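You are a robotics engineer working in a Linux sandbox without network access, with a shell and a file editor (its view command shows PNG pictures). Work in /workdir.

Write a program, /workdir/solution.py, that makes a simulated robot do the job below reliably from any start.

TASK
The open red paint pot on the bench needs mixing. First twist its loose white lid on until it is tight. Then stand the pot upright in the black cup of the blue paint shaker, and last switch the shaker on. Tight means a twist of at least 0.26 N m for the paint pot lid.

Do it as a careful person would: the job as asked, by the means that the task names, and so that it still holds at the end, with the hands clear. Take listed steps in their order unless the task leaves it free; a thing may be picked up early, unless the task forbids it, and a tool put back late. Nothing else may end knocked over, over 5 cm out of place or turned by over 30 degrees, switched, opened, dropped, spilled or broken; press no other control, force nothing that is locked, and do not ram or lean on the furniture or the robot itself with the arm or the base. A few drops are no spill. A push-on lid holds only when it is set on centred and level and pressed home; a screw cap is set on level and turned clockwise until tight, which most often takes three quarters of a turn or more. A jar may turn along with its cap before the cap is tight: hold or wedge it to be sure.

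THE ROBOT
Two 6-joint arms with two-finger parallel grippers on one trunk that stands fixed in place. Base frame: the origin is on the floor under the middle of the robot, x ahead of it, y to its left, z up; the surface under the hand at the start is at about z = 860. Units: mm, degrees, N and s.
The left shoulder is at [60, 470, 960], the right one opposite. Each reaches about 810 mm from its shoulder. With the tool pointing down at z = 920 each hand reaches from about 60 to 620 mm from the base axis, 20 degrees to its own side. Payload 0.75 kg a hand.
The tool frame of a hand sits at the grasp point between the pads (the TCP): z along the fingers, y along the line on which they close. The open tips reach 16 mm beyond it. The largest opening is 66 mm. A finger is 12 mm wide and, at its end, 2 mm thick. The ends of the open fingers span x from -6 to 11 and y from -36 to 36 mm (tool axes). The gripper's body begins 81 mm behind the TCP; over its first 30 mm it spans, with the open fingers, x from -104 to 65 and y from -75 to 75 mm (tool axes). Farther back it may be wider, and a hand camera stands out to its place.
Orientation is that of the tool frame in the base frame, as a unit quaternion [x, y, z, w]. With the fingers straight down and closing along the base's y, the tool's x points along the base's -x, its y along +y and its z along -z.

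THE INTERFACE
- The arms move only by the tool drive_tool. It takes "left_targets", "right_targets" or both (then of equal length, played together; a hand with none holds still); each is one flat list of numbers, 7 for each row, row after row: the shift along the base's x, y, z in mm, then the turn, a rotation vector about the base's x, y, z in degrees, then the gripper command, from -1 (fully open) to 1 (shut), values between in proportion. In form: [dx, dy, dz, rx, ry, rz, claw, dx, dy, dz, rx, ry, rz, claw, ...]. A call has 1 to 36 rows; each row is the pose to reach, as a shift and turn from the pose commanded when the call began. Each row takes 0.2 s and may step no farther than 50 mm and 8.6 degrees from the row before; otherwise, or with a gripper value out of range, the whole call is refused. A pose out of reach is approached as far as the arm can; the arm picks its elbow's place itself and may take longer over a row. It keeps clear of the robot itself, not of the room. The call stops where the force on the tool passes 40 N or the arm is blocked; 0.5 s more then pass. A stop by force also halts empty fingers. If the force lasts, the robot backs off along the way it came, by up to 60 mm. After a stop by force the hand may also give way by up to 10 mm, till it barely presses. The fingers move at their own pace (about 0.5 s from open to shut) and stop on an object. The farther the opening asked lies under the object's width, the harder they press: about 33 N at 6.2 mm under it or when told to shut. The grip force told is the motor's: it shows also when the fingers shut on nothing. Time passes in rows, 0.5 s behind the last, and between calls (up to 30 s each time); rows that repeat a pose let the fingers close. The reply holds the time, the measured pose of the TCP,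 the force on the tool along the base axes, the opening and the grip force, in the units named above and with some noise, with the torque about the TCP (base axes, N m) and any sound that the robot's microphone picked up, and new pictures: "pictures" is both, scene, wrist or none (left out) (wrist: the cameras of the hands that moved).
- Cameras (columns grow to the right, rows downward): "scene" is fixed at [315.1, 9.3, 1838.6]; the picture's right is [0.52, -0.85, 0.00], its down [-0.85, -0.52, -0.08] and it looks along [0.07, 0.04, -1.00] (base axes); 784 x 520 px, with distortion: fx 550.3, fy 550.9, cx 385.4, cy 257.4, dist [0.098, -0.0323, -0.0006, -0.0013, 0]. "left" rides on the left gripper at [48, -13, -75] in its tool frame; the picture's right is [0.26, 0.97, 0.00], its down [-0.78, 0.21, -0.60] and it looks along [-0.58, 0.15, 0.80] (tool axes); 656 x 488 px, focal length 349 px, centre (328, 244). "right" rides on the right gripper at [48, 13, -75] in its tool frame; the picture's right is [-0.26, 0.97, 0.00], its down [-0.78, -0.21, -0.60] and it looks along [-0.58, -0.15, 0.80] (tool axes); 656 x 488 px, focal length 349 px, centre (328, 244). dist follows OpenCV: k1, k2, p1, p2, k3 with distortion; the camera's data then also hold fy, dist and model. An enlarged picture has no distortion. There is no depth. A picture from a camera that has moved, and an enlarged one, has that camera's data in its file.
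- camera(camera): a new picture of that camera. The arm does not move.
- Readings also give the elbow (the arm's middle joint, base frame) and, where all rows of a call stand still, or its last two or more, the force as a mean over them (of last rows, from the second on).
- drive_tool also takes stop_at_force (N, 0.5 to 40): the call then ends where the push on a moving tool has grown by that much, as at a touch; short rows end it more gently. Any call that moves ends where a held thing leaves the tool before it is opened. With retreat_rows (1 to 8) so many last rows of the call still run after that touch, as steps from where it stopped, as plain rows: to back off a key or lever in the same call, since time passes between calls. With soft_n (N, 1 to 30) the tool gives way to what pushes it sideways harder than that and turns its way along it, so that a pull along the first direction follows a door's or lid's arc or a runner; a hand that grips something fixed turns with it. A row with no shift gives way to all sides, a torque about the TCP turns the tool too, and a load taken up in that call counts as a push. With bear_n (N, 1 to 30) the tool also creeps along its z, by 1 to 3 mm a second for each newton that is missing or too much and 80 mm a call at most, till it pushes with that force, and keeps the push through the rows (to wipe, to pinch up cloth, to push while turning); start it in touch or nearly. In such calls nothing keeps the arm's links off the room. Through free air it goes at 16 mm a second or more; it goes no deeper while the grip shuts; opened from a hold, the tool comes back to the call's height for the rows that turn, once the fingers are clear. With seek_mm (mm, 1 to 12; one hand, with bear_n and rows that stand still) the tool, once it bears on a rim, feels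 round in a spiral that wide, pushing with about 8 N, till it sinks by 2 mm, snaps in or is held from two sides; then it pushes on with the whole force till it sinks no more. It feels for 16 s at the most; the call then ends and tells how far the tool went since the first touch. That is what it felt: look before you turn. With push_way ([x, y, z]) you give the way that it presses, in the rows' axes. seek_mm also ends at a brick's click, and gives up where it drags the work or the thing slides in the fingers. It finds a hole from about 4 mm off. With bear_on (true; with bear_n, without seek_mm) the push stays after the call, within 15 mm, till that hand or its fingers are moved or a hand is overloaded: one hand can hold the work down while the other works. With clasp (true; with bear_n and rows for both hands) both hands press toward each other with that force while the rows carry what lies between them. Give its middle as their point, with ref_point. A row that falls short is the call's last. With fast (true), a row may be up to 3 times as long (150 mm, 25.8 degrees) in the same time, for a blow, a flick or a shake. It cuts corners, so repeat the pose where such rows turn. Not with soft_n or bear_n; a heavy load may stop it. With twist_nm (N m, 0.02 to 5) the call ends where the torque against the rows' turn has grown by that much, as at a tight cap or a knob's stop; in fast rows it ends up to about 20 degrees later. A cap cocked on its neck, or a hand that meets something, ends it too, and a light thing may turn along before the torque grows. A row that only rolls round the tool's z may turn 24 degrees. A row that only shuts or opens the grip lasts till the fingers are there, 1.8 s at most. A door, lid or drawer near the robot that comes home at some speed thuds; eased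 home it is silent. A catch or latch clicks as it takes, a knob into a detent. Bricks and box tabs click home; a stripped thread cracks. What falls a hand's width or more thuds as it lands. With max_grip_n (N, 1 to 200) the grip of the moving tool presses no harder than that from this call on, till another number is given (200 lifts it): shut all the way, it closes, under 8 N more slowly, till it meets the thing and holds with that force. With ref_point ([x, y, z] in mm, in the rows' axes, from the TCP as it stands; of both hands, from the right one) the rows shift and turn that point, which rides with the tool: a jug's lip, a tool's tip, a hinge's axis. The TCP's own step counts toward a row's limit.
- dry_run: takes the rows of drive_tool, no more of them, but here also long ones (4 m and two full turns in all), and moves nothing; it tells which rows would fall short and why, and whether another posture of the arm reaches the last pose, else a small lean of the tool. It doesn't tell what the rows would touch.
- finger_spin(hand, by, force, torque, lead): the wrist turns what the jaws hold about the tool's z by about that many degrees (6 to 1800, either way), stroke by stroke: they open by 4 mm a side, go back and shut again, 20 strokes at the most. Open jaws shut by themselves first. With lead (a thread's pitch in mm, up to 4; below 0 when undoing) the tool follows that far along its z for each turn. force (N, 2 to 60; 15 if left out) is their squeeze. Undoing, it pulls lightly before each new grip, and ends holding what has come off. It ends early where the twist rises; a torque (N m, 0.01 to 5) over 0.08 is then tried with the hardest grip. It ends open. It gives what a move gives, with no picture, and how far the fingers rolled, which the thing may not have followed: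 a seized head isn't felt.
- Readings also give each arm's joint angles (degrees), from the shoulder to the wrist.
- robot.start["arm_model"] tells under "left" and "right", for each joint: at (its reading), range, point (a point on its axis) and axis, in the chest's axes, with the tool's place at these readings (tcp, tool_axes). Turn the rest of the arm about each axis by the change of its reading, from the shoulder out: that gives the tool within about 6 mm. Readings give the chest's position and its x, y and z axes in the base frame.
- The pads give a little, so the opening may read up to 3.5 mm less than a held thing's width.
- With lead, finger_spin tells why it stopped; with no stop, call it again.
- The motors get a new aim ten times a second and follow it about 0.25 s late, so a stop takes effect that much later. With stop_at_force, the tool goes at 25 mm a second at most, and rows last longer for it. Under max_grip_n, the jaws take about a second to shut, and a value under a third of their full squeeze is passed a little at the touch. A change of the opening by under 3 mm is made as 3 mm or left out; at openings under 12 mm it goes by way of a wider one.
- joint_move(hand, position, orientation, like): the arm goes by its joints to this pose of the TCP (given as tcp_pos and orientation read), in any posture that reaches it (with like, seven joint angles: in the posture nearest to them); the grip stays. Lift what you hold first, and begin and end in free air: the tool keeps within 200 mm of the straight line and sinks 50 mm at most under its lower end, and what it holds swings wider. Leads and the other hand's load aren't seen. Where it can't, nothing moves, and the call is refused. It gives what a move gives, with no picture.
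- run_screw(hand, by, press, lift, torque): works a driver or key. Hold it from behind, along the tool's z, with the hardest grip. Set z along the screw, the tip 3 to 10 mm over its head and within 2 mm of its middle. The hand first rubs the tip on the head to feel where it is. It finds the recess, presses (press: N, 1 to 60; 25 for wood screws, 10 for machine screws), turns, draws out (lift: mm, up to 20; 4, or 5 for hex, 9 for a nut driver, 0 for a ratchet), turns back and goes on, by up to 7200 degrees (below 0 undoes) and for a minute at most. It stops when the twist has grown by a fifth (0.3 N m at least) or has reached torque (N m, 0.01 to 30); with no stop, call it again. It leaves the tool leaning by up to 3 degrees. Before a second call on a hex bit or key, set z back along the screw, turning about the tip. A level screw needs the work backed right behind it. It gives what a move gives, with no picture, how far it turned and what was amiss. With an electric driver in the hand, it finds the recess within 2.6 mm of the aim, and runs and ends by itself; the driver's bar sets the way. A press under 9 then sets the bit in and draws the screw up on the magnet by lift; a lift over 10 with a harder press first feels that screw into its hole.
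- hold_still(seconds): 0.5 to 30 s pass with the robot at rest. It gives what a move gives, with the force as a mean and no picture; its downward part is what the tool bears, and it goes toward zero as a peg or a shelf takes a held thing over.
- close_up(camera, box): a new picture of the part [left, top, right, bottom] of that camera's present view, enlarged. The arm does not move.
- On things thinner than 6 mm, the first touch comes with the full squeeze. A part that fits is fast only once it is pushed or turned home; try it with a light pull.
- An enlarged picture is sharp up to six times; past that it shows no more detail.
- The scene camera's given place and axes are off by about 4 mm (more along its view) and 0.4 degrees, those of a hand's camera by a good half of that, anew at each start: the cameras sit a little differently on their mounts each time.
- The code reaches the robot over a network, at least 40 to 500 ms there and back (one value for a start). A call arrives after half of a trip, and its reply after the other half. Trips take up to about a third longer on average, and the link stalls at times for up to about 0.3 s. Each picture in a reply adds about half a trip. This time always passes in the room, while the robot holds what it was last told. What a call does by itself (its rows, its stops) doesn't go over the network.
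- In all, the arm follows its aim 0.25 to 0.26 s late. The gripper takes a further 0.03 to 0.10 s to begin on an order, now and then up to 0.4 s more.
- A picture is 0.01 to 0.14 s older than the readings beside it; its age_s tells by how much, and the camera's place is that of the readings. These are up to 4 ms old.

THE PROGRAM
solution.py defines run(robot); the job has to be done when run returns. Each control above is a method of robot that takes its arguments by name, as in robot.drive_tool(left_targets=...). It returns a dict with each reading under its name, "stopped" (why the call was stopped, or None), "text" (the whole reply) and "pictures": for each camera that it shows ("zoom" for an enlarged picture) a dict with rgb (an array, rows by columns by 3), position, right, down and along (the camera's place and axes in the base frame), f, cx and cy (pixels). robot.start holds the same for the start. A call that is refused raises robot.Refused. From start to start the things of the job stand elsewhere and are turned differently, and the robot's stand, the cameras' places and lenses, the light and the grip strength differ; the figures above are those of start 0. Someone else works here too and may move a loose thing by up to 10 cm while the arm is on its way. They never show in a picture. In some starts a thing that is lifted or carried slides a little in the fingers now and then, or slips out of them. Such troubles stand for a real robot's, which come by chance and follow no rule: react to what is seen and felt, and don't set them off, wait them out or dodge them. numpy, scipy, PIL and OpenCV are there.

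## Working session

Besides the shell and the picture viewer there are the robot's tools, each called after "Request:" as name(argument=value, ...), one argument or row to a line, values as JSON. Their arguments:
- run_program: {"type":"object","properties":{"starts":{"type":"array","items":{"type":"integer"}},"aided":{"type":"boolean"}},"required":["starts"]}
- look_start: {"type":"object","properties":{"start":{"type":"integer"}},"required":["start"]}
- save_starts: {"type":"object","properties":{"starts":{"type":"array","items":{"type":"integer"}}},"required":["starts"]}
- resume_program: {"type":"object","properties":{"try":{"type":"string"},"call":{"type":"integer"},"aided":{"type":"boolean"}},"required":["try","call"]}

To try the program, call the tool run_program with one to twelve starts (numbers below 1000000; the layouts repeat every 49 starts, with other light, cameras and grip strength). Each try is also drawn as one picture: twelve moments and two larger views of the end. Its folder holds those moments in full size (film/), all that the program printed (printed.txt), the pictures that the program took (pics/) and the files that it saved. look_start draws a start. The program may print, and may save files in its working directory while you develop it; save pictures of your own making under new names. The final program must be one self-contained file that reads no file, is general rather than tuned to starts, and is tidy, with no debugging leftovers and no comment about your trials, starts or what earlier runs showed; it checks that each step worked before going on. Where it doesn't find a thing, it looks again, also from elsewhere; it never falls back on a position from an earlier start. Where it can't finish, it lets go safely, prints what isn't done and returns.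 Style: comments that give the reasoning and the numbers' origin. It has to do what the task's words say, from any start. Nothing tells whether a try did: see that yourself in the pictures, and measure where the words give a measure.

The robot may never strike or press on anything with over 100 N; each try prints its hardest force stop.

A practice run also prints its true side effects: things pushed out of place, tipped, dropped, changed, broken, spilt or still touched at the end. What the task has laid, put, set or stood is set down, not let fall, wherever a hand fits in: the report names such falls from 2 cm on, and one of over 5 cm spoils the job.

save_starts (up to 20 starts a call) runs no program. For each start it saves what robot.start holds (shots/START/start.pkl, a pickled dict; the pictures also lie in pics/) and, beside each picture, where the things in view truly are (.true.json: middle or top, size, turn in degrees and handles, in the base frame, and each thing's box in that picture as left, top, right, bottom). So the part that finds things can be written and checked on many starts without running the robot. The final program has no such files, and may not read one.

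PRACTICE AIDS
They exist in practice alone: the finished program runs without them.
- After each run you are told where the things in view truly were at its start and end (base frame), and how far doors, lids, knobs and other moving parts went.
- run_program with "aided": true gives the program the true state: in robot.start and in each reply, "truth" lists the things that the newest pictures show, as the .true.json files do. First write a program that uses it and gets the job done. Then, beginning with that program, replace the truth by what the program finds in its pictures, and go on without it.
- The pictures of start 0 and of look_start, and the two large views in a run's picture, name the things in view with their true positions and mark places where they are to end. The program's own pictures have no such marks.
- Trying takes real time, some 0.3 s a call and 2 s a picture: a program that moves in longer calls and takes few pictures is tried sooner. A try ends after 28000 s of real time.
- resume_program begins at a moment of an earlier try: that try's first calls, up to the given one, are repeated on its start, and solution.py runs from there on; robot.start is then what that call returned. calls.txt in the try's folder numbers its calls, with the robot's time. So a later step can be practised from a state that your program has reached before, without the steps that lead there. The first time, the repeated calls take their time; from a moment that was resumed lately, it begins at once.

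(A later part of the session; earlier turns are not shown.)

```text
truly, at the start (base frame, mm): paint pot middle [300.0, 243.0, 882.0], turned -34.0 degrees; paint shaker cup seat top [608.0, -20.0, 930.0], turned -90.0 degrees; paint shaker mode switch middle [530.0, -48.0, 887.0], turned to -0.0 degrees (shut 0.0, open 40.0); unpainted owl figure middle [380.0, 250.0, 894.0], turned -90.0 degrees; paint pot lid middle [397.0, 30.0, 903.0], turned -85.0 degrees; spray booth fan switch middle [435.0, -545.0, 896.0], turned to -0.0 degrees (shut 0.0, open 40.0); paint pot lid middle [450.0, 150.0, 866.0], turned 180.0 degrees; paint pot middle [397.0, 30.0, 882.0], turned -85.0 degrees; plinth middle [370.0, 400.0, 871.0], turned -90.0 degrees; sponge middle [350.0, -630.0, 876.0]; paint pot lid middle [332.0, -60.0, 903.0], turned -60.0 degrees; ultrasonic cleaner start key middle [546.0, 145.0, 902.0], slid to -0.0 (shut 0.0, open 3.0); paint pot middle [332.0, -60.0, 882.0], turned -60.0 degrees; plinth middle [370.0, 480.0, 871.0], turned -90.0 degrees; spray booth turntable middle [560.0, -361.0, 880.0], turned to 0.0 degrees (shut 0.0, open 360.0); unpainted cat figure middle [350.0, -170.0, 892.0], turned -80.0 degrees
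truly, at the end (base frame, mm): paint pot middle [606.0, -25.0, 952.0], turned 143.0 degrees; paint shaker cup seat top [607.0, -22.0, 930.0], turned -91.0 degrees; paint shaker mode switch middle [528.0, -46.0, 899.0], turned to 39.9 degrees (shut 0.0, open 40.0); unpainted cat figure middle [350.0, -170.0, 892.0], turned -80.0 degrees; paint pot lid middle [332.0, -60.0, 903.0], turned -60.0 degrees; paint pot middle [332.0, -60.0, 882.0], turned -60.0 degrees; bench drill power switch middle [535.0, 470.0, 1094.0], turned to -0.0 degrees (shut 0.0, open 40.0); bench drill feed lever middle [551.0, 414.0, 1182.0], turned to -0.0 degrees (shut 0.0, open 60.0); plinth middle [370.0, 480.0, 871.0], turned -90.0 degrees; paint pot lid middle [397.0, 30.0, 903.0], turned -85.0 degrees; plinth middle [370.0, 400.0, 871.0], turned -90.0 degrees; paint pot middle [397.0, 30.0, 882.0], turned -85.0 degrees; bench drill quill middle [580.0, 470.0, 1027.0], slid to 0.0 (shut 0.0, open 56.0); filament spool middle [380.0, 635.0, 883.0], turned -40.0 degrees; bench drill chuck middle [580.0, 470.0, 992.0], turned to -0.0 degrees (shut 0.0, open 360.0); unpainted owl figure middle [380.0, 250.0, 894.0], turned -90.0 degrees
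truly, parts that move: paint shaker mode switch turns from 0 (shut) to 40 (open) degrees: -0 at the start, -0 to 40 on the way, 39.9 at the end; spray booth fan switch turns from 0 (shut) to 40 (open) degrees: -0 at the start, -0 to -0 on the way, -0 at the end; ultrasonic cleaner start key slides from 0 (shut) to 3 (open) mm: -0 at the start, -0 to -0 on the way, -0 at the end; spray booth turntable turns from 0 (shut) to 360 (open) degrees: 0 at the start, 0 to 0 on the way, 0 at the end; bench drill quill slides from 0 (shut) to 56 (open) mm: 0 at the start, 0 to 0 on the way, 0 at the end; bench drill chuck turns from 0 (shut) to 360 (open) degrees: -0 at the start, -0 to -0 on the way, -0 at the end; filament dryer heat knob turns from 0 (shut) to 270 (open) degrees: 0 at the start, 0 to 0 on the way, 0 at the end; paint shaker cup slides from 0 (shut) to 4 (open) mm: -0 at the start, -0 to -0 on the way, 0 at the end
Done: the lid is tight, the pot stands in the cup and the shaker runs.

start 304: the program ran to its end; ended at 334 s after 244 calls; force stops 0; side effects: none; picture: runs/049_start304/film.png
truly, at the start (base frame, mm): paint pot middle [428.0, 97.0, 882.0], turned 63.0 degrees; paint shaker cup seat top [608.0, 30.0, 930.0], turned -90.0 degrees; paint shaker mode switch middle [530.0, 2.0, 887.0], turned to -0.0 degrees (shut 0.0, open 40.0); unpainted cat figure middle [350.0, -120.0, 892.0], turned -80.0 degrees; paint pot lid middle [365.0, -179.0, 903.0], turned -60.0 degrees; unpainted owl figure middle [380.0, 300.0, 894.0], turned -90.0 degrees; paint pot lid middle [430.0, -89.0, 903.0], turned -85.0 degrees; paint pot middle [365.0, -179.0, 882.0], turned -60.0 degrees; paint pot middle [430.0, -89.0, 882.0],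 turned -85.0 degrees; paint pot lid middle [450.0, 200.0, 866.0], turned 180.0 degrees; ultrasonic cleaner start key middle [546.0, 195.0, 902.0], slid to -0.0 (shut 0.0, open 3.0); plinth middle [370.0, 450.0, 871.0], turned -90.0 degrees; bench drill feed lever middle [551.0, 464.0, 1182.0], turned to -0.0 degrees (shut 0.0, open 60.0); paint shaker cup middle [608.0, 30.0, 933.0], slid to -0.0 (shut 0.0, open 4.0); paint shaker middle [600.0, 30.0, 890.0], turned -90.0 degrees; cleaner tank middle [665.0, 250.0, 955.0], turned -180.0 degrees
truly, at the end (base frame, mm): paint pot middle [605.0, 36.0, 952.0], turned -118.0 degrees; paint shaker cup seat top [607.0, 34.0, 930.0], turned -91.0 degrees; paint shaker mode switch middle [528.0, 5.0, 899.0], turned to 39.9 degrees (shut 0.0, open 40.0); paint pot lid middle [365.0, -179.0, 903.0], turned -60.0 degrees; paint pot middle [365.0, -179.0, 882.0], turned -60.0 degrees; unpainted cat figure middle [350.0, -120.0, 892.0], turned -80.0 degrees; paint pot lid middle [430.0, -89.0, 903.0], turned -85.0 degrees; bench drill feed lever middle [551.0, 464.0, 1182.0], turned to -0.0 degrees (shut 0.0, open 60.0); bench drill power switch middle [535.0, 520.0, 1094.0], turned to -0.0 degrees (shut 0.0, open 40.0); paint pot middle [430.0, -89.0, 882.0], turned -85.0 degrees; plinth middle [370.0, 450.0, 871.0], turned -90.0 degrees; plinth middle [370.0, 530.0, 871.0], turned -90.0 degrees; unpainted owl figure middle [380.0, 300.0, 894.0], turned -90.0 degrees; bench drill quill middle [580.0, 520.0, 1027.0], slid to 0.0 (shut 0.0, open 56.0); bench drill chuck middle [580.0, 520.0, 992.0], turned to -0.0 degrees (shut 0.0, open 360.0); filament spool middle [380.0, 685.0, 883.0], turned -40.0 degrees
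truly, parts that move: paint shaker mode switch turns from 0 (shut) to 40 (open) degrees: -0 at the start, -0 to 40 on the way, 39.9 at the end; ultrasonic cleaner start key slides from 0 (shut) to 3 (open) mm: -0 at the start, -0 to -0 on the way, -0 at the end; bench drill feed lever turns from 0 (shut) to 60 (open) degrees: -0 at the start, -0 to -0 on the way, -0 at the end; paint shaker cup slides from 0 (shut) to 4 (open) mm: -0 at the start, -0 to 0.1 on the way, -0 at the end; bench drill quill slides from 0 (shut) to 56 (open) mm: 0 at the start, 0 to 0 on the way, 0 at the end; bench drill chuck turns from 0 (shut) to 360 (open) degrees: -0 at the start, -0 to -0 on the way, -0 at the end; bench drill bit slides from 0 (shut) to 14 (open) mm: -0 at the start, -0 to -0 on the way, -0 at the end; spray booth turntable turns from 0 (shut) to 360 (open) degrees: 0 at the start, 0 to 0 on the way, 0 at the end
Done: the lid is tight, the pot stands in the cup and the shaker runs.

start 305: the program ran to its end; ended at 356 s after 249 calls; force stops 0; side effects: none; picture: runs/049_start305/film.png
truly, at the start (base frame, mm): paint pot middle [420.0, 183.0, 882.0], turned -170.0 degrees; paint shaker cup seat top [658.0, 80.0, 930.0], turned -90.0 degrees; paint shaker mode switch middle [580.0, 52.0, 887.0], turned to -0.0 degrees (shut 0.0, open 40.0); unpainted owl figure middle [430.0, 350.0, 894.0], turned -90.0 degrees; sponge middle [400.0, -530.0, 876.0]; paint pot lid middle [500.0, 250.0, 866.0], turned 180.0 degrees; paint pot lid middle [480.0, 98.0, 903.0], turned -85.0 degrees; spray booth fan switch middle [485.0, -445.0, 896.0], turned to -0.0 degrees (shut 0.0, open 40.0); paint pot middle [480.0, 98.0, 882.0], turned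 -85.0 degrees; paint pot lid middle [415.0, 8.0, 903.0], turned -60.0 degrees; ultrasonic cleaner start key middle [596.0, 245.0, 902.0], slid to -0.0 (shut 0.0, open 3.0); plinth middle [420.0, 500.0, 871.0], turned -90.0 degrees; paint pot middle [415.0, 8.0, 882.0], turned -60.0 degrees; plinth middle [420.0, 580.0, 871.0], turned -90.0 degrees; diorama base middle [450.0, -720.0, 866.0], turned -90.0 degrees; unpainted cat figure middle [400.0, -70.0, 892.0], turned -80.0 degrees
truly, at the end (base frame, mm): paint pot middle [659.0, 77.0, 952.0], turned 6.0 degrees; paint shaker cup seat top [658.0, 77.0, 930.0], turned -90.0 degrees; paint shaker mode switch middle [579.0, 52.0, 899.0], turned to 39.9 degrees (shut 0.0, open 40.0); unpainted cat figure middle [400.0, -70.0, 892.0], turned -80.0 degrees; paint pot lid middle [415.0, 8.0, 903.0], turned -60.0 degrees; paint pot middle [415.0, 8.0, 882.0], turned -60.0 degrees; unpainted owl figure middle [430.0, 350.0, 894.0], turned -90.0 degrees; plinth middle [420.0, 500.0, 871.0], turned -90.0 degrees; bench drill feed lever middle [601.0, 514.0, 1182.0], turned to -0.0 degrees (shut 0.0, open 60.0); bench drill power switch middle [585.0, 570.0, 1094.0], turned to -0.0 degrees (shut 0.0, open 40.0); plinth middle [420.0, 580.0, 871.0], turned -90.0 degrees; spray booth fan switch middle [485.0, -445.0, 896.0], turned to -0.0 degrees (shut 0.0, open 40.0); spray booth turntable middle [610.0, -261.0, 880.0], turned to 0.0 degrees (shut 0.0, open 360.0); paint pot lid middle [480.0, 98.0, 903.0], turned -85.0 degrees; paint pot middle [480.0, 98.0, 882.0], turned -85.0 degrees; sponge middle [400.0, -530.0, 876.0]
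truly, parts that move: paint shaker mode switch turns from 0 (shut) to 40 (open) degrees: -0 at the start, -0 to 40 on the way, 39.9 at the end; spray booth fan switch turns from 0 (shut) to 40 (open) degrees: -0 at the start, -0 to -0 on the way, -0 at the end; ultrasonic cleaner start key slides from 0 (shut) to 3 (open) mm: -0 at the start, -0 to -0 on the way, -0 at the end; paint shaker cup slides from 0 (shut) to 4 (open) mm: -0 at the start, -0 to 0.2 on the way, -0 at the end; spray booth turntable turns from 0 (shut) to 360 (open) degrees: 0 at the start, 0 to 0 on the way, 0 at the end; figure bench second top drawer slides from 0 (shut) to 400 (open) mm: 0 at the start, 0 to 0 on the way, 0 at the end; bench drill quill slides from 0 (shut) to 56 (open) mm: 0 at the start, 0 to 0 on the way, 0 at the end; paint shaker shaft slides from -3 (shut) to 3 (open) mm: -0 at the start, -2.9 to 1.9 on the way, -1.9 at the end
Done: the lid is tight, the pot stands in the cup and the shaker runs.

start 306: the program ran to its end; ended at 420 s after 235 calls; force stops 0; side effects: none; picture: runs/049_start306/film.png
truly, at the start (base frame, mm): paint pot middle [337.0, 170.0, 882.0], turned 90.0 degrees; paint shaker cup seat top [608.0, -20.0, 930.0], turned -90.0 degrees; paint shaker mode switch middle [530.0, -48.0, 887.0], turned to -0.0 degrees (shut 0.0, open 40.0); paint pot lid middle [336.0, -60.0, 903.0], turned -60.0 degrees; paint pot middle [336.0, -60.0, 882.0], turned -60.0 degrees; unpainted owl figure middle [380.0, 250.0, 894.0], turned -90.0 degrees; unpainted cat figure middle [350.0, -170.0, 892.0], turned -80.0 degrees; paint pot lid middle [401.0, 30.0, 903.0], turned -85.0 degrees; paint pot middle [401.0, 30.0, 882.0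], turned -85.0 degrees; paint pot lid middle [450.0, 150.0, 866.0], turned 180.0 degrees; plinth middle [370.0, 400.0, 871.0], turned -90.0 degrees; ultrasonic cleaner start key middle [546.0, 145.0, 902.0], slid to -0.0 (shut 0.0, open 3.0); bench drill feed lever middle [551.0, 414.0, 1182.0], turned to -0.0 degrees (shut 0.0, open 60.0); bench drill power switch middle [535.0, 470.0, 1094.0], turned to -0.0 degrees (shut 0.0, open 40.0); paint shaker cup middle [608.0, -20.0, 933.0], slid to -0.0 (shut 0.0, open 4.0); plinth middle [370.0, 480.0, 871.0], turned -90.0 degrees
truly, at the end (base frame, mm): paint pot middle [610.0, -19.0, 952.0], turned -113.0 degrees; paint shaker cup seat top [608.0, -17.0, 930.0], turned -91.0 degrees; paint shaker mode switch middle [529.0, -47.0, 899.0], turned to 39.9 degrees (shut 0.0, open 40.0); unpainted cat figure middle [350.0, -170.0, 892.0], turned -80.0 degrees; paint pot lid middle [336.0, -60.0, 903.0], turned -60.0 degrees; paint pot middle [336.0, -60.0, 882.0], turned -60.0 degrees; bench drill power switch middle [535.0, 470.0, 1094.0], turned to -0.0 degrees (shut 0.0, open 40.0); bench drill feed lever middle [551.0, 414.0, 1182.0], turned to -0.0 degrees (shut 0.0, open 60.0); plinth middle [370.0, 480.0, 871.0], turned -90.0 degrees; paint pot lid middle [401.0, 30.0, 903.0], turned -85.0 degrees; plinth middle [370.0, 400.0, 871.0], turned -90.0 degrees; paint pot middle [401.0, 30.0, 882.0], turned -85.0 degrees; bench drill quill middle [580.0, 470.0, 1027.0], slid to 0.0 (shut 0.0, open 56.0); filament spool middle [380.0, 635.0, 883.0], turned -40.0 degrees; unpainted owl figure middle [380.0, 250.0, 894.0], turned -90.0 degrees; bench drill chuck middle [580.0, 470.0, 992.0], turned to -0.0 degrees (shut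 0.0, open 360.0)
truly, parts that move: paint shaker mode switch turns from 0 (shut) to 40 (open) degrees: -0 at the start, -0 to 40 on the way, 39.9 at the end; ultrasonic cleaner start key slides from 0 (shut) to 3 (open) mm: -0 at the start, -0 to -0 on the way, -0 at the end; bench drill feed lever turns from 0 (shut) to 60 (open) degrees: -0 at the start, -0 to -0 on the way, -0 at the end; bench drill power switch turns from 0 (shut) to 40 (open) degrees: -0 at the start, -0 to -0 on the way, -0 at the end; paint shaker cup slides from 0 (shut) to 4 (open) mm: -0 at the start, -0 to -0 on the way, 0 at the end; spray booth fan switch turns from 0 (shut) to 40 (open) degrees: -0 at the start, -0 to -0 on the way, -0 at the end; bench drill quill slides from 0 (shut) to 56 (open) mm: 0 at the start, 0 to 0 on the way, 0 at the end; bench drill chuck turns from 0 (shut) to 360 (open) degrees: -0 at the start, -0 to -0 on the way, -0 at the end
Done: the lid is tight, the pot stands in the cup and the shaker runs.

start 307: the program ran to its end; ended at 308 s after 221 calls; force stops 0; side effects: none; picture: runs/049_start307/film.png
truly, at the start (base frame, mm): paint pot middle [374.0, 213.0, 882.0], turned 88.0 degrees; paint shaker cup seat top [658.0, 30.0, 930.0], turned -90.0 degrees; paint shaker mode switch middle [580.0, 2.0, 887.0], turned to -0.0 degrees (shut 0.0, open 40.0); unpainted cat figure middle [400.0, -120.0, 892.0], turned -80.0 degrees; paint pot lid middle [415.0, 48.0, 903.0], turned -60.0 degrees; unpainted owl figure middle [430.0, 300.0, 894.0], turned -90.0 degrees; paint pot middle [415.0, 48.0, 882.0], turned -60.0 degrees; paint pot lid middle [480.0, 138.0, 903.0], turned -85.0 degrees; paint pot middle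 [480.0, 138.0, 882.0], turned -85.0 degrees; paint pot lid middle [500.0, 200.0, 866.0], turned 180.0 degrees; plinth middle [420.0, 450.0, 871.0], turned -90.0 degrees; ultrasonic cleaner start key middle [596.0, 195.0, 902.0], slid to -0.0 (shut 0.0, open 3.0); bench drill feed lever middle [602.0, 464.0, 1182.0], turned to -0.0 degrees (shut 0.0, open 60.0); paint shaker cup middle [658.0, 30.0, 933.0], slid to -0.0 (shut 0.0, open 4.0); plinth middle [420.0, 530.0, 871.0], turned -90.0 degrees; bench drill power switch middle [585.0, 520.0, 1094.0], turned to -0.0 degrees (shut 0.0, open 40.0)
truly, at the end (base frame, mm): paint pot middle [657.0, 31.0, 952.0], turned -100.0 degrees; paint shaker cup seat top [658.0, 33.0, 930.0], turned -90.0 degrees; paint shaker mode switch middle [579.0, 2.0, 899.0], turned to 39.9 degrees (shut 0.0, open 40.0); unpainted cat figure middle [400.0, -120.0, 892.0], turned -80.0 degrees; bench drill power switch middle [585.0, 520.0, 1094.0], turned to -0.0 degrees (shut 0.0, open 40.0); bench drill feed lever middle [602.0, 464.0, 1182.0], turned to -0.0 degrees (shut 0.0, open 60.0); paint pot lid middle [415.0, 48.0, 903.0], turned -60.0 degrees; plinth middle [420.0, 450.0, 871.0], turned -90.0 degrees; plinth middle [420.0, 530.0, 871.0], turned -90.0 degrees; paint pot middle [415.0, 48.0, 882.0], turned -60.0 degrees; unpainted owl figure middle [430.0, 300.0, 894.0], turned -90.0 degrees; filament spool middle [430.0, 685.0, 883.0], turned -40.0 degrees; bench drill quill middle [630.0, 520.0, 1027.0], slid to 0.0 (shut 0.0, open 56.0); spray booth turntable middle [610.0, -311.0, 880.0], turned to 0.0 degrees (shut 0.0, open 360.0); spray booth fan switch middle [484.0, -495.0, 896.0], turned to -0.0 degrees (shut 0.0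, open 40.0); bench drill chuck middle [630.0, 520.0, 992.0], turned to -0.0 degrees (shut 0.0, open 360.0)
truly, parts that move: paint shaker mode switch turns from 0 (shut) to 40 (open) degrees: -0 at the start, -0 to 40 on the way, 39.9 at the end; ultrasonic cleaner start key slides from 0 (shut) to 3 (open) mm: -0 at the start, -0 to -0 on the way, -0 at the end; bench drill feed lever turns from 0 (shut) to 60 (open) degrees: -0 at the start, -0 to -0 on the way, -0 at the end; paint shaker cup slides from 0 (shut) to 4 (open) mm: -0 at the start, -0 to 0.1 on the way, 0 at the end; bench drill power switch turns from 0 (shut) to 40 (open) degrees: -0 at the start, -0 to -0 on the way, -0 at the end; spray booth fan switch turns from 0 (shut) to 40 (open) degrees: -0 at the start, -0 to -0 on the way, -0 at the end; bench drill quill slides from 0 (shut) to 56 (open) mm: 0 at the start, 0 to 0 on the way, 0 at the end; bench drill chuck turns from 0 (shut) to 360 (open) degrees: -0 at the start, -0 to -0 on the way, -0 at the end
Done: the lid is tight, the pot stands in the cup and the shaker runs.

start 308: the program ran to its end; ended at 341 s after 238 calls; force stops 0; side effects: none; picture: runs/049_start308/film.png
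truly, at the start (base frame, mm): paint pot middle [481.0, 135.0, 882.0], turned -25.0 degrees; paint shaker cup seat top [608.0, 30.0, 930.0], turned -90.0 degrees; paint shaker mode switch middle [530.0, 2.0, 887.0], turned to -0.0 degrees (shut 0.0, open 40.0); unpainted owl figure middle [380.0, 300.0, 894.0], turned -90.0 degrees; paint pot lid middle [365.0, -65.0, 903.0], turned -60.0 degrees; unpainted cat figure middle [350.0, -120.0, 892.0], turned -80.0 degrees; paint pot middle [365.0, -65.0, 882.0], turned -60.0 degrees; paint pot lid middle [430.0, 25.0, 903.0], turned -85.0 degrees; paint pot lid middle [450.0, 200.0, 866.0], turned 180.0 degrees; paint pot middle [430.0, 25.0, 882.0], turned -85.0 degrees; bench drill feed lever middle [551.0, 464.0, 1182.0], turned to -0.0 degrees (shut 0.0, open 60.0); plinth middle [370.0, 450.0, 871.0], turned -90.0 degrees; ultrasonic cleaner start key middle [546.0, 195.0, 902.0], slid to -0.0 (shut 0.0, open 3.0); plinth middle [370.0, 530.0, 871.0], turned -90.0 degrees; bench drill quill middle [580.0, 520.0, 1027.0], slid to 0.0 (shut 0.0, open 56.0); bench drill chuck middle [580.0, 520.0, 992.0], turned to -0.0 degrees (shut 0.0, open 360.0)
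truly, at the end (base frame, mm): paint pot middle [609.0, 33.0, 952.0], turned 145.0 degrees; paint shaker cup seat top [608.0, 33.0, 930.0], turned -91.0 degrees; paint shaker mode switch middle [529.0, 3.0, 899.0], turned to 39.9 degrees (shut 0.0, open 40.0); unpainted cat figure middle [350.0, -120.0, 892.0], turned -80.0 degrees; paint pot lid middle [365.0, -65.0, 903.0], turned -60.0 degrees; paint pot middle [365.0, -65.0, 882.0], turned -60.0 degrees; bench drill feed lever middle [551.0, 464.0, 1182.0], turned to -0.0 degrees (shut 0.0, open 60.0); bench drill power switch middle [535.0, 520.0, 1094.0], turned to -0.0 degrees (shut 0.0, open 40.0); plinth middle [370.0, 450.0, 871.0], turned -90.0 degrees; plinth middle [370.0, 530.0, 871.0], turned -90.0 degrees; paint pot lid middle [430.0, 25.0, 903.0], turned -85.0 degrees; unpainted owl figure middle [380.0, 300.0, 894.0], turned -90.0 degrees; paint pot middle [430.0, 25.0, 882.0], turned -85.0 degrees; bench drill quill middle [580.0, 520.0, 1027.0], slid to 0.0 (shut 0.0, open 56.0); bench drill chuck middle [580.0, 520.0, 992.0], turned to -0.0 degrees (shut 0.0, open 360.0); filament spool middle [380.0, 685.0, 883.0], turned -40.0 degrees
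truly, parts that move: paint shaker mode switch turns from 0 (shut) to 40 (open) degrees: -0 at the start, -0 to 40 on the way, 39.9 at the end; bench drill feed lever turns from 0 (shut) to 60 (open) degrees: -0 at the start, -0 to -0 on the way, -0 at the end; ultrasonic cleaner start key slides from 0 (shut) to 3 (open) mm: -0 at the start, -0 to -0 on the way, -0 at the end; bench drill quill slides from 0 (shut) to 56 (open) mm: 0 at the start, 0 to 0 on the way, 0 at the end; bench drill chuck turns from 0 (shut) to 360 (open) degrees: -0 at the start, -0 to -0 on the way, -0 at the end; spray booth turntable turns from 0 (shut) to 360 (open) degrees: 0 at the start, 0 to 0 on the way, 0 at the end; paint shaker cup slides from 0 (shut) to 4 (open) mm: -0 at the start, -0 to 0.1 on the way, 0 at the end; paint shaker shaft slides from -3 (shut) to 3 (open) mm: 0 at the start, -3 to 3 on the way, -2.1 at the end
Done: the lid is tight, the pot stands in the cup and the shaker runs.

start 309: the program ran to its end; ended at 374 s after 266 calls; force stops 1, the hardest at 40 N; side effects: none; picture: runs/049_start309/film.png
truly, at the start (base frame, mm): paint pot middle [492.0, 209.0, 882.0], turned -177.0 degrees; paint shaker cup seat top [608.0, -20.0, 930.0], turned -90.0 degrees; paint shaker mode switch middle [530.0, -48.0, 887.0], turned to -0.0 degrees (shut 0.0, open 40.0); unpainted owl figure middle [380.0, 250.0, 894.0], turned -90.0 degrees; paint pot lid middle [415.0, -60.0, 903.0], turned -60.0 degrees; unpainted cat figure middle [350.0, -170.0, 892.0], turned -80.0 degrees; paint pot middle [415.0, -60.0, 882.0], turned -60.0 degrees; paint pot lid middle [450.0, 150.0, 866.0], turned 180.0 degrees; paint pot lid middle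 [480.0, 30.0, 903.0], turned -85.0 degrees; paint pot middle [480.0, 30.0, 882.0], turned -85.0 degrees; ultrasonic cleaner start key middle [546.0, 145.0, 902.0], slid to -0.0 (shut 0.0, open 3.0); plinth middle [370.0, 400.0, 871.0], turned -90.0 degrees; bench drill feed lever middle [551.0, 414.0, 1182.0], turned to -0.0 degrees (shut 0.0, open 60.0); bench drill power switch middle [535.0, 470.0, 1094.0], turned to -0.0 degrees (shut 0.0, open 40.0); paint shaker cup middle [608.0, -20.0, 933.0], slid to -0.0 (shut 0.0, open 4.0); plinth middle [370.0, 480.0, 871.0], turned -90.0 degrees
truly, at the end (base frame, mm): paint pot middle [607.0, -26.0, 952.0], turned -8.0 degrees; paint shaker cup seat top [608.0, -23.0, 930.0], turned -91.0 degrees; paint shaker mode switch middle [529.0, -47.0, 899.0], turned to 39.9 degrees (shut 0.0, open 40.0); unpainted cat figure middle [350.0, -170.0, 892.0], turned -80.0 degrees; paint pot lid middle [415.0, -60.0, 903.0], turned -60.0 degrees; bench drill power switch middle [535.0, 470.0, 1094.0], turned to -0.0 degrees (shut 0.0, open 40.0); paint pot middle [415.0, -60.0, 882.0], turned -60.0 degrees; bench drill feed lever middle [551.0, 414.0, 1182.0], turned to -0.0 degrees (shut 0.0, open 60.0); plinth middle [370.0, 480.0, 871.0], turned -90.0 degrees; plinth middle [370.0, 400.0, 871.0], turned -90.0 degrees; filament spool middle [380.0, 635.0, 883.0], turned -40.0 degrees; bench drill quill middle [580.0, 470.0, 1027.0], slid to 0.0 (shut 0.0, open 56.0); paint pot lid middle [480.0, 33.0, 903.0], turned -87.0 degrees; unpainted owl figure middle [380.0, 250.0, 894.0], turned -90.0 degrees; bench drill chuck middle [580.0, 470.0, 992.0], turned to -0.0 degrees (shut 0.0, open 360.0); paint pot middle [480.0,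 33.0, 882.0], turned -87.0 degrees
truly, parts that move: paint shaker mode switch turns from 0 (shut) to 40 (open) degrees: -0 at the start, -0 to 39.9 on the way, 39.9 at the end; ultrasonic cleaner start key slides from 0 (shut) to 3 (open) mm: -0 at the start, -0 to -0 on the way, -0 at the end; bench drill feed lever turns from 0 (shut) to 60 (open) degrees: -0 at the start, -0 to -0 on the way, -0 at the end; bench drill power switch turns from 0 (shut) to 40 (open) degrees: -0 at the start, -0 to -0 on the way, -0 at the end; paint shaker cup slides from 0 (shut) to 4 (open) mm: -0 at the start, -0 to 0.1 on the way, -0 at the end; bench drill quill slides from 0 (shut) to 56 (open) mm: 0 at the start, 0 to 0 on the way, 0 at the end; bench drill chuck turns from 0 (shut) to 360 (open) degrees: -0 at the start, -0 to -0 on the way, -0 at the end; bench drill bit slides from 0 (shut) to 14 (open) mm: -0 at the start, -0 to -0 on the way, -0 at the end
Trouble: stopped in row 3 (left hand): the force on the tool passed its limit at 40 N (the readings are from after the stop); the commanded pose is now the measured one.
Done: the lid is tight, the pot stands in the cup and the shaker runs.

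start 310: the program ran to its end; ended at 349 s after 238 calls; force stops 0; side effects: none; picture: runs/049_start310/film.png
truly, at the start (base frame, mm): paint pot middle [301.0, 52.0, 882.0], turned 80.0 degrees; paint shaker cup seat top [608.0, 30.0, 930.0], turned -90.0 degrees; paint shaker mode switch middle [530.0, 2.0, 887.0], turned to -0.0 degrees (shut 0.0, open 40.0); paint pot lid middle [365.0, -39.0, 903.0], turned -60.0 degrees; unpainted cat figure middle [350.0, -120.0, 892.0], turned -80.0 degrees; paint pot middle [365.0, -39.0, 882.0], turned -60.0 degrees; paint pot lid middle [430.0, 51.0, 903.0], turned -85.0 degrees; unpainted owl figure middle [380.0, 300.0, 894.0], turned -90.0 degrees; paint pot middle [430.0, 51.0, 882.0], turned -85.0 degrees; paint pot lid middle [450.0, 200.0, 866.0], turned 180.0 degrees; ultrasonic cleaner start key middle [546.0, 195.0, 902.0], slid to -0.0 (shut 0.0, open 3.0); paint shaker cup middle [608.0, 30.0, 933.0], slid to -0.0 (shut 0.0, open 4.0); plinth middle [370.0, 450.0, 871.0], turned -90.0 degrees; paint shaker middle [600.0, 30.0, 890.0], turned -90.0 degrees; spray booth turntable middle [560.0, -311.0, 880.0], turned to 0.0 degrees (shut 0.0, open 360.0)
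truly, at the end (base frame, mm): paint pot middle [609.0, 35.0, 952.0], turned -92.0 degrees; paint shaker cup seat top [607.0, 34.0, 930.0], turned -91.0 degrees; paint shaker mode switch middle [528.0, 4.0, 899.0], turned to 39.9 degrees (shut 0.0, open 40.0); unpainted cat figure middle [350.0, -120.0, 892.0], turned -80.0 degrees; paint pot lid middle [365.0, -39.0, 903.0], turned -60.0 degrees; paint pot middle [365.0, -39.0, 882.0], turned -60.0 degrees; bench drill power switch middle [535.0, 520.0, 1094.0], turned to -0.0 degrees (shut 0.0, open 40.0); bench drill feed lever middle [551.0, 464.0, 1182.0], turned to -0.0 degrees (shut 0.0, open 60.0); plinth middle [370.0, 450.0, 871.0], turned -90.0 degrees; plinth middle [370.0, 530.0, 871.0], turned -90.0 degrees; unpainted owl figure middle [380.0, 300.0, 894.0], turned -90.0 degrees; paint pot lid middle [430.0, 51.0, 903.0], turned -85.0 degrees; bench drill quill middle [580.0, 520.0, 1027.0], slid to 0.0 (shut 0.0, open 56.0); paint pot middle [430.0, 51.0, 882.0], turned -85.0 degrees; bench drill chuck middle [580.0, 520.0, 992.0], turned to -0.0 degrees (shut 0.0, open 360.0); filament spool middle [380.0, 685.0, 883.0], turned -40.0 degrees
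truly, parts that move: paint shaker mode switch turns from 0 (shut) to 40 (open) degrees: -0 at the start, -0 to 40 on the way, 39.9 at the end; ultrasonic cleaner start key slides from 0 (shut) to 3 (open) mm: -0 at the start, -0 to -0 on the way, -0 at the end; paint shaker cup slides from 0 (shut) to 4 (open) mm: -0 at the start, -0 to -0 on the way, 0 at the end; spray booth turntable turns from 0 (shut) to 360 (open) degrees: 0 at the start, 0 to 0 on the way, 0 at the end; spray booth fan switch turns from 0 (shut) to 40 (open) degrees: -0 at the start, -0 to -0 on the way, -0 at the end; bench drill quill slides from 0 (shut) to 56 (open) mm: 0 at the start, 0 to 0 on the way, 0 at the end; paint shaker shaft slides from -3 (shut) to 3 (open) mm: 0 at the start, -2.8 to 2.3 on the way, -0.3 at the end; figure bench second top drawer slides from 0 (shut) to 400 (open) mm: 0 at the start, 0 to 0 on the way, 0 at the end
Done: the lid is tight, the pot stands in the cup and the shaker runs.

start 311: the program ran to its end; ended at 344 s after 248 calls; force stops 0; side effects: none; picture: runs/049_start311/film.png
truly, at the start (base frame, mm): paint pot middle [392.0, 134.0, 882.0], turned 147.0 degrees; paint shaker cup seat top [608.0, 30.0, 930.0], turned -90.0 degrees; paint shaker mode switch middle [530.0, 2.0, 887.0], turned to -0.0 degrees (shut 0.0, open 40.0); paint pot lid middle [314.0, -10.0, 903.0], turned -60.0 degrees; paint pot middle [314.0, -10.0, 882.0], turned -60.0 degrees; unpainted cat figure middle [350.0, -120.0, 892.0], turned -80.0 degrees; paint pot lid middle [379.0, 80.0, 903.0], turned -85.0 degrees; unpainted owl figure middle [380.0, 300.0, 894.0], turned -90.0 degrees; paint pot middle [379.0, 80.0, 882.0],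 turned -85.0 degrees; paint pot lid middle [450.0, 200.0, 866.0], turned 180.0 degrees; ultrasonic cleaner start key middle [546.0, 195.0, 902.0], slid to -0.0 (shut 0.0, open 3.0); paint shaker cup middle [608.0, 30.0, 933.0], slid to -0.0 (shut 0.0, open 4.0); plinth middle [370.0, 450.0, 871.0], turned -90.0 degrees; paint shaker middle [600.0, 30.0, 890.0], turned -90.0 degrees; cleaner tank middle [665.0, 250.0, 955.0], turned 180.0 degrees; ultrasonic cleaner middle [650.0, 250.0, 895.0], turned -90.0 degrees
truly, at the end (base frame, mm): paint pot middle [608.0, 29.0, 952.0], turned -33.0 degrees; paint shaker cup seat top [608.0, 27.0, 930.0], turned -90.0 degrees; paint shaker mode switch middle [530.0, 1.0, 899.0], turned to 39.9 degrees (shut 0.0, open 40.0); unpainted cat figure middle [350.0, -120.0, 892.0], turned -80.0 degrees; paint pot lid middle [314.0, -10.0, 903.0], turned -60.0 degrees; bench drill feed lever middle [552.0, 464.0, 1182.0], turned to -0.0 degrees (shut 0.0, open 60.0); bench drill power switch middle [535.0, 520.0, 1094.0], turned to -0.0 degrees (shut 0.0, open 40.0); paint pot middle [314.0, -10.0, 882.0], turned -60.0 degrees; plinth middle [370.0, 450.0, 871.0], turned -90.0 degrees; plinth middle [370.0, 530.0, 871.0], turned -90.0 degrees; unpainted owl figure middle [380.0, 300.0, 894.0], turned -90.0 degrees; bench drill quill middle [580.0, 520.0, 1027.0], slid to 0.0 (shut 0.0, open 56.0); paint pot lid middle [379.0, 80.0, 903.0], turned -85.0 degrees; bench drill chuck middle [580.0, 520.0, 992.0], turned to -0.0 degrees (shut 0.0, open 360.0); spray booth turntable middle [560.0, -311.0, 880.0], turned to 0.0 degrees (shut 0.0, open 360.0); paint pot middle [379.0, 80.0, 882.0], turned -85.0 degrees
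truly, parts that move: paint shaker mode switch turns from 0 (shut) to 40 (open) degrees: -0 at the start, -0 to 40 on the way, 39.9 at the end; ultrasonic cleaner start key slides from 0 (shut) to 3 (open) mm: -0 at the start, -0 to -0 on the way, -0 at the end; paint shaker cup slides from 0 (shut) to 4 (open) mm: -0 at the start, -0 to 0.1 on the way, -0 at the end; bench drill quill slides from 0 (shut) to 56 (open) mm: 0 at the start, 0 to 0 on the way, 0 at the end; spray booth turntable turns from 0 (shut) to 360 (open) degrees: 0 at the start, 0 to 0 on the way, 0 at the end; paint shaker shaft slides from -3 (shut) to 3 (open) mm: 0 at the start, -2.8 to 3 on the way, -0.9 at the end; bench drill chuck turns from 0 (shut) to 360 (open) degrees: -0 at the start, -0 to -0 on the way, -0 at the end; bench drill bit slides from 0 (shut) to 14 (open) mm: -0 at the start, -0 to -0 on the way, -0 at the end
Done: the lid is tight, the pot stands in the cup and the shaker runs.
```

View /workdir/runs/049_start309/film.png

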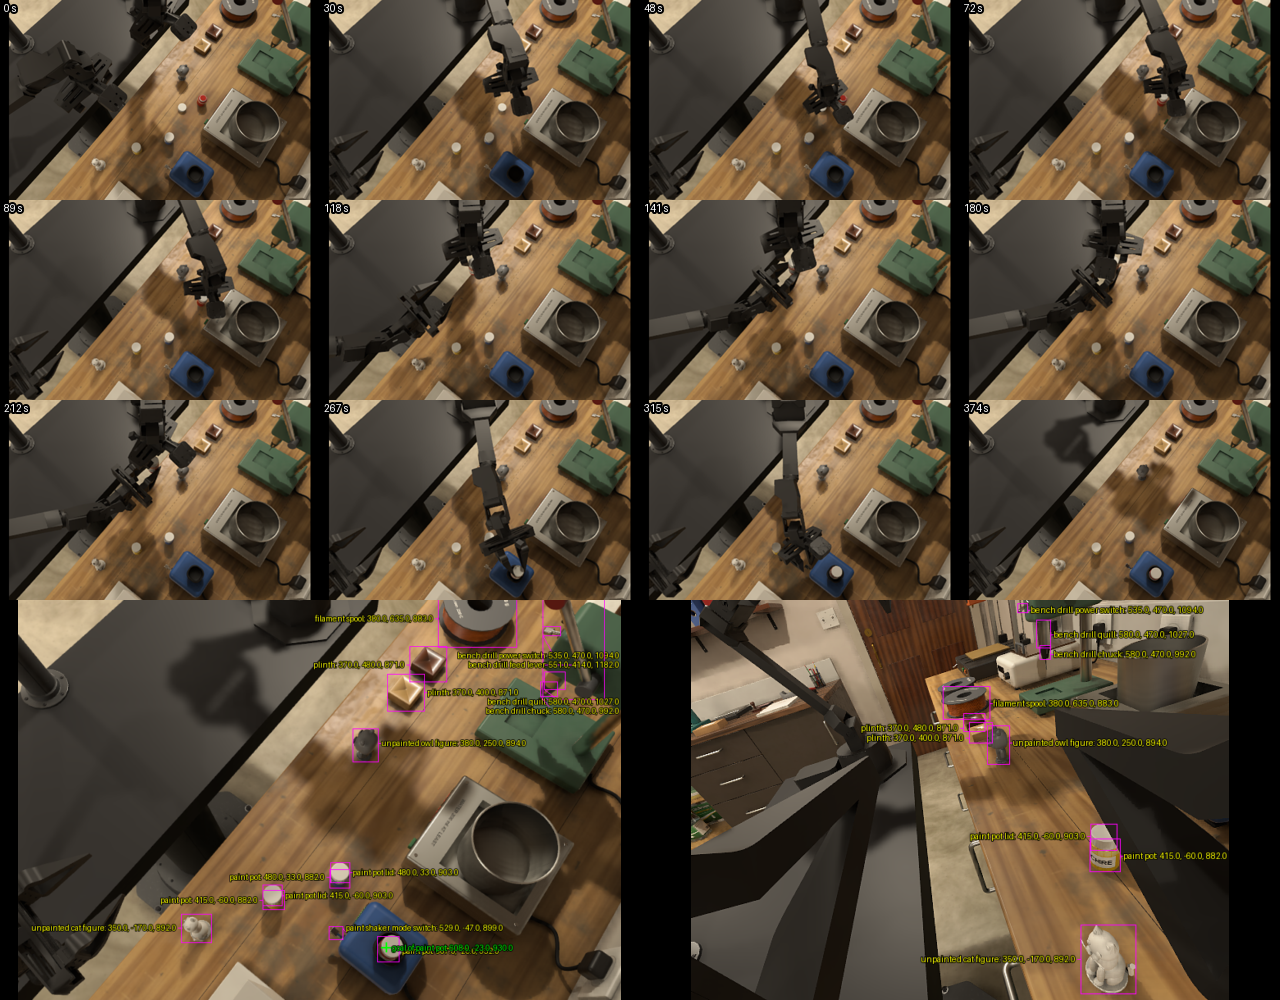

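```bash
cd /workdir && ls runs/049_start309 runs/049_start309/film; head -c 1500 runs/049_start309/calls.txt; echo; echo ...; tail -45 runs/049_start309/calls.txt | cut -c1-260
```

```text
runs/049_start309:
calls.txt
film
film.png
pics
printed.txt
solution.py

runs/049_start309/film:
00_0s.png
01_30s.png
02_48s.png
03_72s.png
04_89s.png
05_118s.png
06_141s.png
07_180s.png
08_212s.png
09_267s.png
10_315s.png
11_374s.png
1 4.4 s drive_tool
2 7.4 s drive_tool
3 7.5 s close_up
4 7.7 s close_up
5 8.0 s close_up
6 8.2 s close_up
7 8.4 s close_up
8 8.7 s close_up
9 11.4 s close_up
10 15.5 s drive_tool
11 15.6 s camera
12 20.6 s drive_tool
13 23.6 s joint_move
14 30.1 s drive_tool
15 30.2 s camera
16 34.0 s drive_tool
17 35.4 s drive_tool
18 35.5 s camera
19 38.8 s drive_tool
20 40.2 s drive_tool
21 40.3 s camera
22 42.6 s drive_tool
23 44.1 s drive_tool
24 45.5 s drive_tool
25 46.9 s drive_tool
26 48.3 s drive_tool
27 49.7 s drive_tool
28 51.1 s drive_tool
29 52.6 s drive_tool
30 54.0 s drive_tool
31 55.4 s drive_tool
32 56.8 s drive_tool
33 57.8 s drive_tool
34 59.0 s drive_tool
35 59.2 s camera
36 62.3 s drive_tool
37 64.4 s drive_tool
38 64.5 s camera
39 67.3 s drive_tool
40 68.8 s drive_tool
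41 68.9 s camera
42 71.6 s drive_tool
43 73.0 s drive_tool
44 74.4 s drive_tool
45 75.8 s drive_tool
46 77.2 s drive_tool
47 78.7 s drive_tool
48 80.1 s drive_tool
49 81.5 s drive_tool
50 82.9 s drive_tool
51 84.3 s drive_tool
52 85.8 s drive_tool
53 87.2 s drive_tool
54 88.6 s drive_tool
55 90.0 s drive_tool
56 91.4 s drive_tool
57 92.8 s drive_tool
58 94.2 s drive_tool
59 95.7 s drive_tool
60 96.7 s drive_tool
61 97.8 s drive_tool
62 101.2 s drive_tool
63 102.2 s drive_tool
64 104.7 s drive_tool
65 106.1 s drive_tool
66 106.2 s camera
67 109.4 s drive_tool
68 112.0 s drive_tool
69 114.4 s drive_tool
70 114.5 s camera
71 118.4 s drive_tool
72 119.8 s drive_tool
73 121.3 s drive_tool
74 121.4 s camera
75 1
...
222 331.9 s close_up
223 332.1 s close_up
224 332.3 s close_up
225 332.5 s close_up
226 332.7 s close_up
227 332.9 s close_up
228 334.7 s close_up
229 335.0 s close_up
230 335.2 s close_up
231 335.5 s close_up
232 335.7 s close_up
233 335.9 s close_up
234 336.2 s close_up
235 336.4 s close_up
236 336.6 s close_up
237 336.9 s close_up
238 341.8 s drive_tool
239 343.4 s drive_tool
240 343.5 s camera
241 345.8 s drive_tool
242 347.2 s drive_tool
243 347.3 s camera
244 349.9 s drive_tool
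245 352.3 s drive_tool
246 353.5 s drive_tool
247 354.8 s drive_tool
248 356.0 s drive_tool
249 357.2 s drive_tool
250 358.4 s drive_tool
251 359.6 s drive_tool
252 361.7 s drive_tool
253 363.6 s drive_tool
254 365.0 s drive_tool
255 369.6 s drive_tool
256 369.7 s close_up
257 369.9 s close_up
258 370.1 s close_up
259 370.3 s close_up
260 370.5 s close_up
261 370.7 s close_up
262 372.5 s close_up
263 372.7 s close_up
264 373.0 s close_up
265 373.2 s close_up
266 373.4 s close_up
```

```bash
cd /workdir && sed -n 196,222p runs/049_start309/calls.txt; ls runs/049_start309/pics | grep png | tr '\n' ' '; cat src/z_debug.py; cat rep.py swrep.py
```

```text
196 299.7 s close_up
197 300.0 s close_up
198 300.2 s close_up
199 300.5 s close_up
200 300.7 s close_up
201 301.0 s close_up
202 301.2 s close_up
203 301.4 s close_up
204 301.7 s close_up
205 301.9 s close_up
206 306.8 s drive_tool
207 308.4 s drive_tool
208 309.9 s drive_tool
209 310.0 s camera
210 312.2 s drive_tool
211 312.3 s camera
212 314.8 s drive_tool
213 317.2 s drive_tool
214 318.4 s drive_tool
215 319.6 s drive_tool
216 320.8 s drive_tool
217 322.0 s drive_tool
218 324.1 s drive_tool
219 325.9 s drive_tool
220 327.3 s drive_tool
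221 331.7 s drive_tool
222 331.9 s close_up
000_left.png 000_right.png 000_scene.png 004_zoom.png 005_zoom.png 006_zoom.png 007_zoom.png 008_zoom.png 009_zoom.png 010_zoom.png 013_right.png 019_left.png 023_left.png 026_left.png 044_left.png 048_left.png 051_left.png 082_left.png 087_left.png 092_right.png 095_right.png 111_left.png 114_left.png 151_left.png 155_left.png 174_left.png 176_left.png 194_left.png 198_left.png 224_zoom.png 225_zoom.png 226_zoom.png 227_zoom.png 228_zoom.png 229_zoom.png 230_zoom.png 231_zoom.png 232_zoom.png 233_zoom.png 234_zoom.png 235_zoom.png 236_zoom.png 237_zoom.png 238_zoom.png 239_zoom.png 243_left.png 245_left.png 258_zoom.png 259_zoom.png 260_zoom.png 261_zoom.png 262_zoom.png 263_zoom.png 264_zoom.png 265_zoom.png 266_zoom.png 267_zoom.png 268_zoom.png 269_zoom.png 270_zoom.png 271_zoom.png 272_zoom.png 273_zoom.png 276_left.png 279_left.png 294_zoom.png 295_zoom.png 296_zoom.png 297_zoom.png 298_zoom.png 299_zoom.png 300_zoom.png 301_zoom.png 302_zoom.png 303_zoom.png 304_zoom.png 

# ---- development tracing (goes to trace.txt)
import builtins
np.set_printoptions(precision=1,suppress=True,linewidth=200)
_n=[0]; _job=[None]; _f=open('trace.txt','w')
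def log(*a,**k): builtins.print(*a,file=_f,flush=True,**k)
def print(*a,**k): builtins.print(*a,**k); log('!!',*a,**k)
_call=Cell.call
def call(self,name,**k):
    r=_call(self,name,**k); _n[0]+=1
    extra=[l for l in r['text'].split('\n') if not l.startswith(('left_','right_','chest','clock','left joints','right joints','stops so far')) and 'times; it has' not in l and l!='taken' and l.strip()]
    if extra: log('  [%d %s]'%(_n[0],name),extra)
    if 'truth' in r and r.get('pictures') and name=='camera':
        log('        truth',[(t['name'][6:],t['centre'],t['yaw'],t['tilt']) for t in r['truth'] if t['name'] in('paint pot','paint pot lid') and np.hypot(*(np.array(t['centre'])-self.left.position)[:2])<35])
    return r
Cell.call=call
_fit=fit
def fit(score,picture,guess,reach,*a,**k):
    p,v=_fit(score,picture,guess,reach,*a,**k)
    if reach!=2: log('      fit',score.__name__,p,'d',p-guess,round(v,2))
    return p,v
_red=redness
def redness(*a):
    v=_red(*a); log('      red',round(v,2)); return v
_look=Hand.look
_fits=[]
_bfit=BenchMap._refine
def bfit(self,p,prior,cell):
    r=_bfit(self,p,prior,cell)
    if cell==1: _fits.append('(%.2f %.1f)'%r[1:])
    return r
BenchMap._refine=bfit
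def look(self):
    _fits.clear(); s=self.shift
    p=_look(self); log('    look',_n[0],self.side,*_fits,'' if s is not self.shift else 'STALE','at',self.position,'shift',self.shift,'tilt',turn_of(self.tilt),'w',self.width); return p
Hand.look=look
_grip=Hand.grip
def grip(self,o,**k):
    _grip(self,o,**k)
    if o==0: log('    grip',self.side,self.width,'F',self.reading('finger_force'),'at',self.position)
Hand.grip=grip
_touched=Hand.touched
def touched(self,z):
    m=self.mount; _touched(self,z); log('    touched',self.mount-m)
Hand.touched=touched
def trace(cls,name,after=None):
    f=getattr(cls,name)
    def g(self,*a,**k):
        n=_n[0]
        if after is None: log('>',name,n,'t=%.0f'%_job[0].cell.last['clock'] if _job[0] else '',*[x for x in a if np.size(x)<4])
        r=f(self,*a,**k)
        if after: 
            s=after(self,r,a,_n[0]-n)
            if s: log('    '+name,s)
        return r
    setattr(cls,name,g)
for m in 'survey find_lid pick start_thread to_meeting hold_body release_body regrip tighten stand_in_cup switch_on'.split(): trace(Job,m)
trace(Job,'see_lid',lambda s,r,a,n:'seat %s r %.2f'%(s.seat,s.radius))
trace(Job,'find_shaker',lambda s,r,a,n:'yaw %.1f'%s.yaw)
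trace(Hand,'settle',lambda s,r,a,n:'n=%d miss %s'%(n,s.miss(a[0],a[1])) if n>4 else '')
trace(Hand,'sink',lambda s,r,a,n:'left %.1f n=%d miss %s'%(r,n,(a[1]-s.position-s.axes@a[0])[:2]))
_roll=Hand.roll
def roll(self,angle,**k):
    _roll(self,angle,**k)
    if 0<angle<13: log('(%d %.2f)'%(self.joints[6],self.twist),end='')
Hand.roll=roll
_init=Job.__init__
def init(self,robot): _init(self,robot); _job[0]=self
Job.__init__=init
_drive=Hand.drive
def drive(self,steps,**k):
    try: _drive(self,steps,**k)
    finally:
        if self.opening in(0,34) and self.width<36 and self.position[2]<935 and self.position[0]>480 and _job[0].stood: log('      sw',self.position,'F',self.reading('contact_force'),'w',self.width,'elbow %.0f'%self.joints[3])
Hand.drive=drive
_grip2=Hand.grip
def grip(self,o,**k):
    if o==50 and 'truth' in self.cell.last:
        r=self.cell.robot.camera(camera='left'); log('    release',[(t['centre'],t['tilt']) for t in r['truth'] if t['name']=='paint pot' and t['centre'][2]>930])
    _grip2(self,o,**k)
Hand.grip=grip
import sys,re,glob
for d in sorted(sum((glob.glob(f'/workdir/runs/{a}*') for a in sys.argv[1:]),[])):
    L=open(d+'/trace.txt').read().split('\n'); print('==',d.split('/')[-1])
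    out=[]; rel=[]
    for l in L:
        if 'truth [' in l:
            t=eval(l[l.index('truth [')+6:]); pots=[x for x in t if x[0]=='pot']; lids=[x for x in t if x[0]=='pot lid']
            if pots and lids:
                p,q=max(pots,key=lambda x:x[1][2]),max(lids,key=lambda x:x[1][2]); r=((p[2]-q[2])%360,q[1][2]-p[1][2],p[3])
                if r[1]<45 and (not rel or abs(r[0]-rel[-1][0])>2 or r[2]>4): rel.append(r); out.append('{%d dz%d t%d}'%r)
        m=re.findall(r'\(-?\d+ (-?0\.\d\d)\)',l) if l.startswith('(') else []
        if m: out.append('T['+' '.join(x.replace('0.','.') for x in m)+']')
        m=re.search(r'> (\w+) (\d+)',l)
        if m and m[1] not in('tighten','release_body','find_lid'): out.append('\n '*(m[1] in('pick','to_meeting','stand_in_cup'))+m[1].upper()[:6]+m[2])
        m=re.search(r'sink left (\S+) n=(\d+)',l)
        if m: out.append('sink%s/%s'%(m[1],m[2]))
        m=re.search(r'grip (\w)\w+ (\S+) F',l)
        if m: out.append('g%s%s'%(m[1],m[2]))
        m=re.search(r'touched \[(.*)\]',l)
        if m: out.append('touch'+m[1].split()[-1])
        m=re.search(r'look \d+ (\w)\w+ (.*?) at',l)
        if m and ('STALE' in m[2] or m[2].count('(')>1): out.append('look'+m[1]+m[2].replace(' ','_'))
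        m=re.search(r'fit (\w*?)_?score.* (\S+)$',l)
        if m and float(m[2])<(0.35 if m[1]=='cup' else 0.7): out.append('%s=%s'%(m[1] or 'near',m[2]))
        m=re.search(r'fit (cup|foot)_score.* d (\[.*\])',l)
        if m and out and any('STAND' in o for o in out[-6:]): out.append(m[1][0]+'d'+','.join(m[2][1:-1].split()[:2]))
        m=re.search(r'settle n=(\d+)',l)
        if m and int(m[1])>6: out.append('settle'+m[1])
        if '!!' in l: out.append('\n '+l[l.index('!!'):][:110])
        m=re.search(r"\[\d+ \w+\] (.*)",l)
        if m: out.append(m[1][:70])
    print(' '.join(out))
import sys,glob,re
import numpy as np
for d in sorted(sum([glob.glob('runs/%s*'%a) for a in sys.argv[1:]],[])):
    try: t=open(d+'/trace.txt').read()
    except: continue
    for part in t.split('> switch_on')[1:]:
        part=part.split('> survey')[0]
        if 'grip left' not in part: continue
        p=part.split('grip left')[1].split('\n')
        z0=float(re.search(r'at \[(.*)\]',p[0]).group(1).split()[2]); x0=[float(v) for v in re.search(r'at \[(.*)\]',p[0]).group(1).split()]
        out=[]
        for l in p[1:]:
            m=re.match(r'\s+sw \[(.*?)\] F \[(.*?)\] w (\S+)',l)
            if m and float(m.group(3))<20: 
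                pos=[float(v) for v in m.group(1).split()]; F=[float(v) for v in m.group(2).split()]
                out.append('%.0f/%.0f'%(pos[2]-z0,F[2]))
            elif 'click' in l: out.append('CLICK')
        print(d[5:],'z0 %.0f'%z0,'w',p[0].split()[0],' '.join(out))
```

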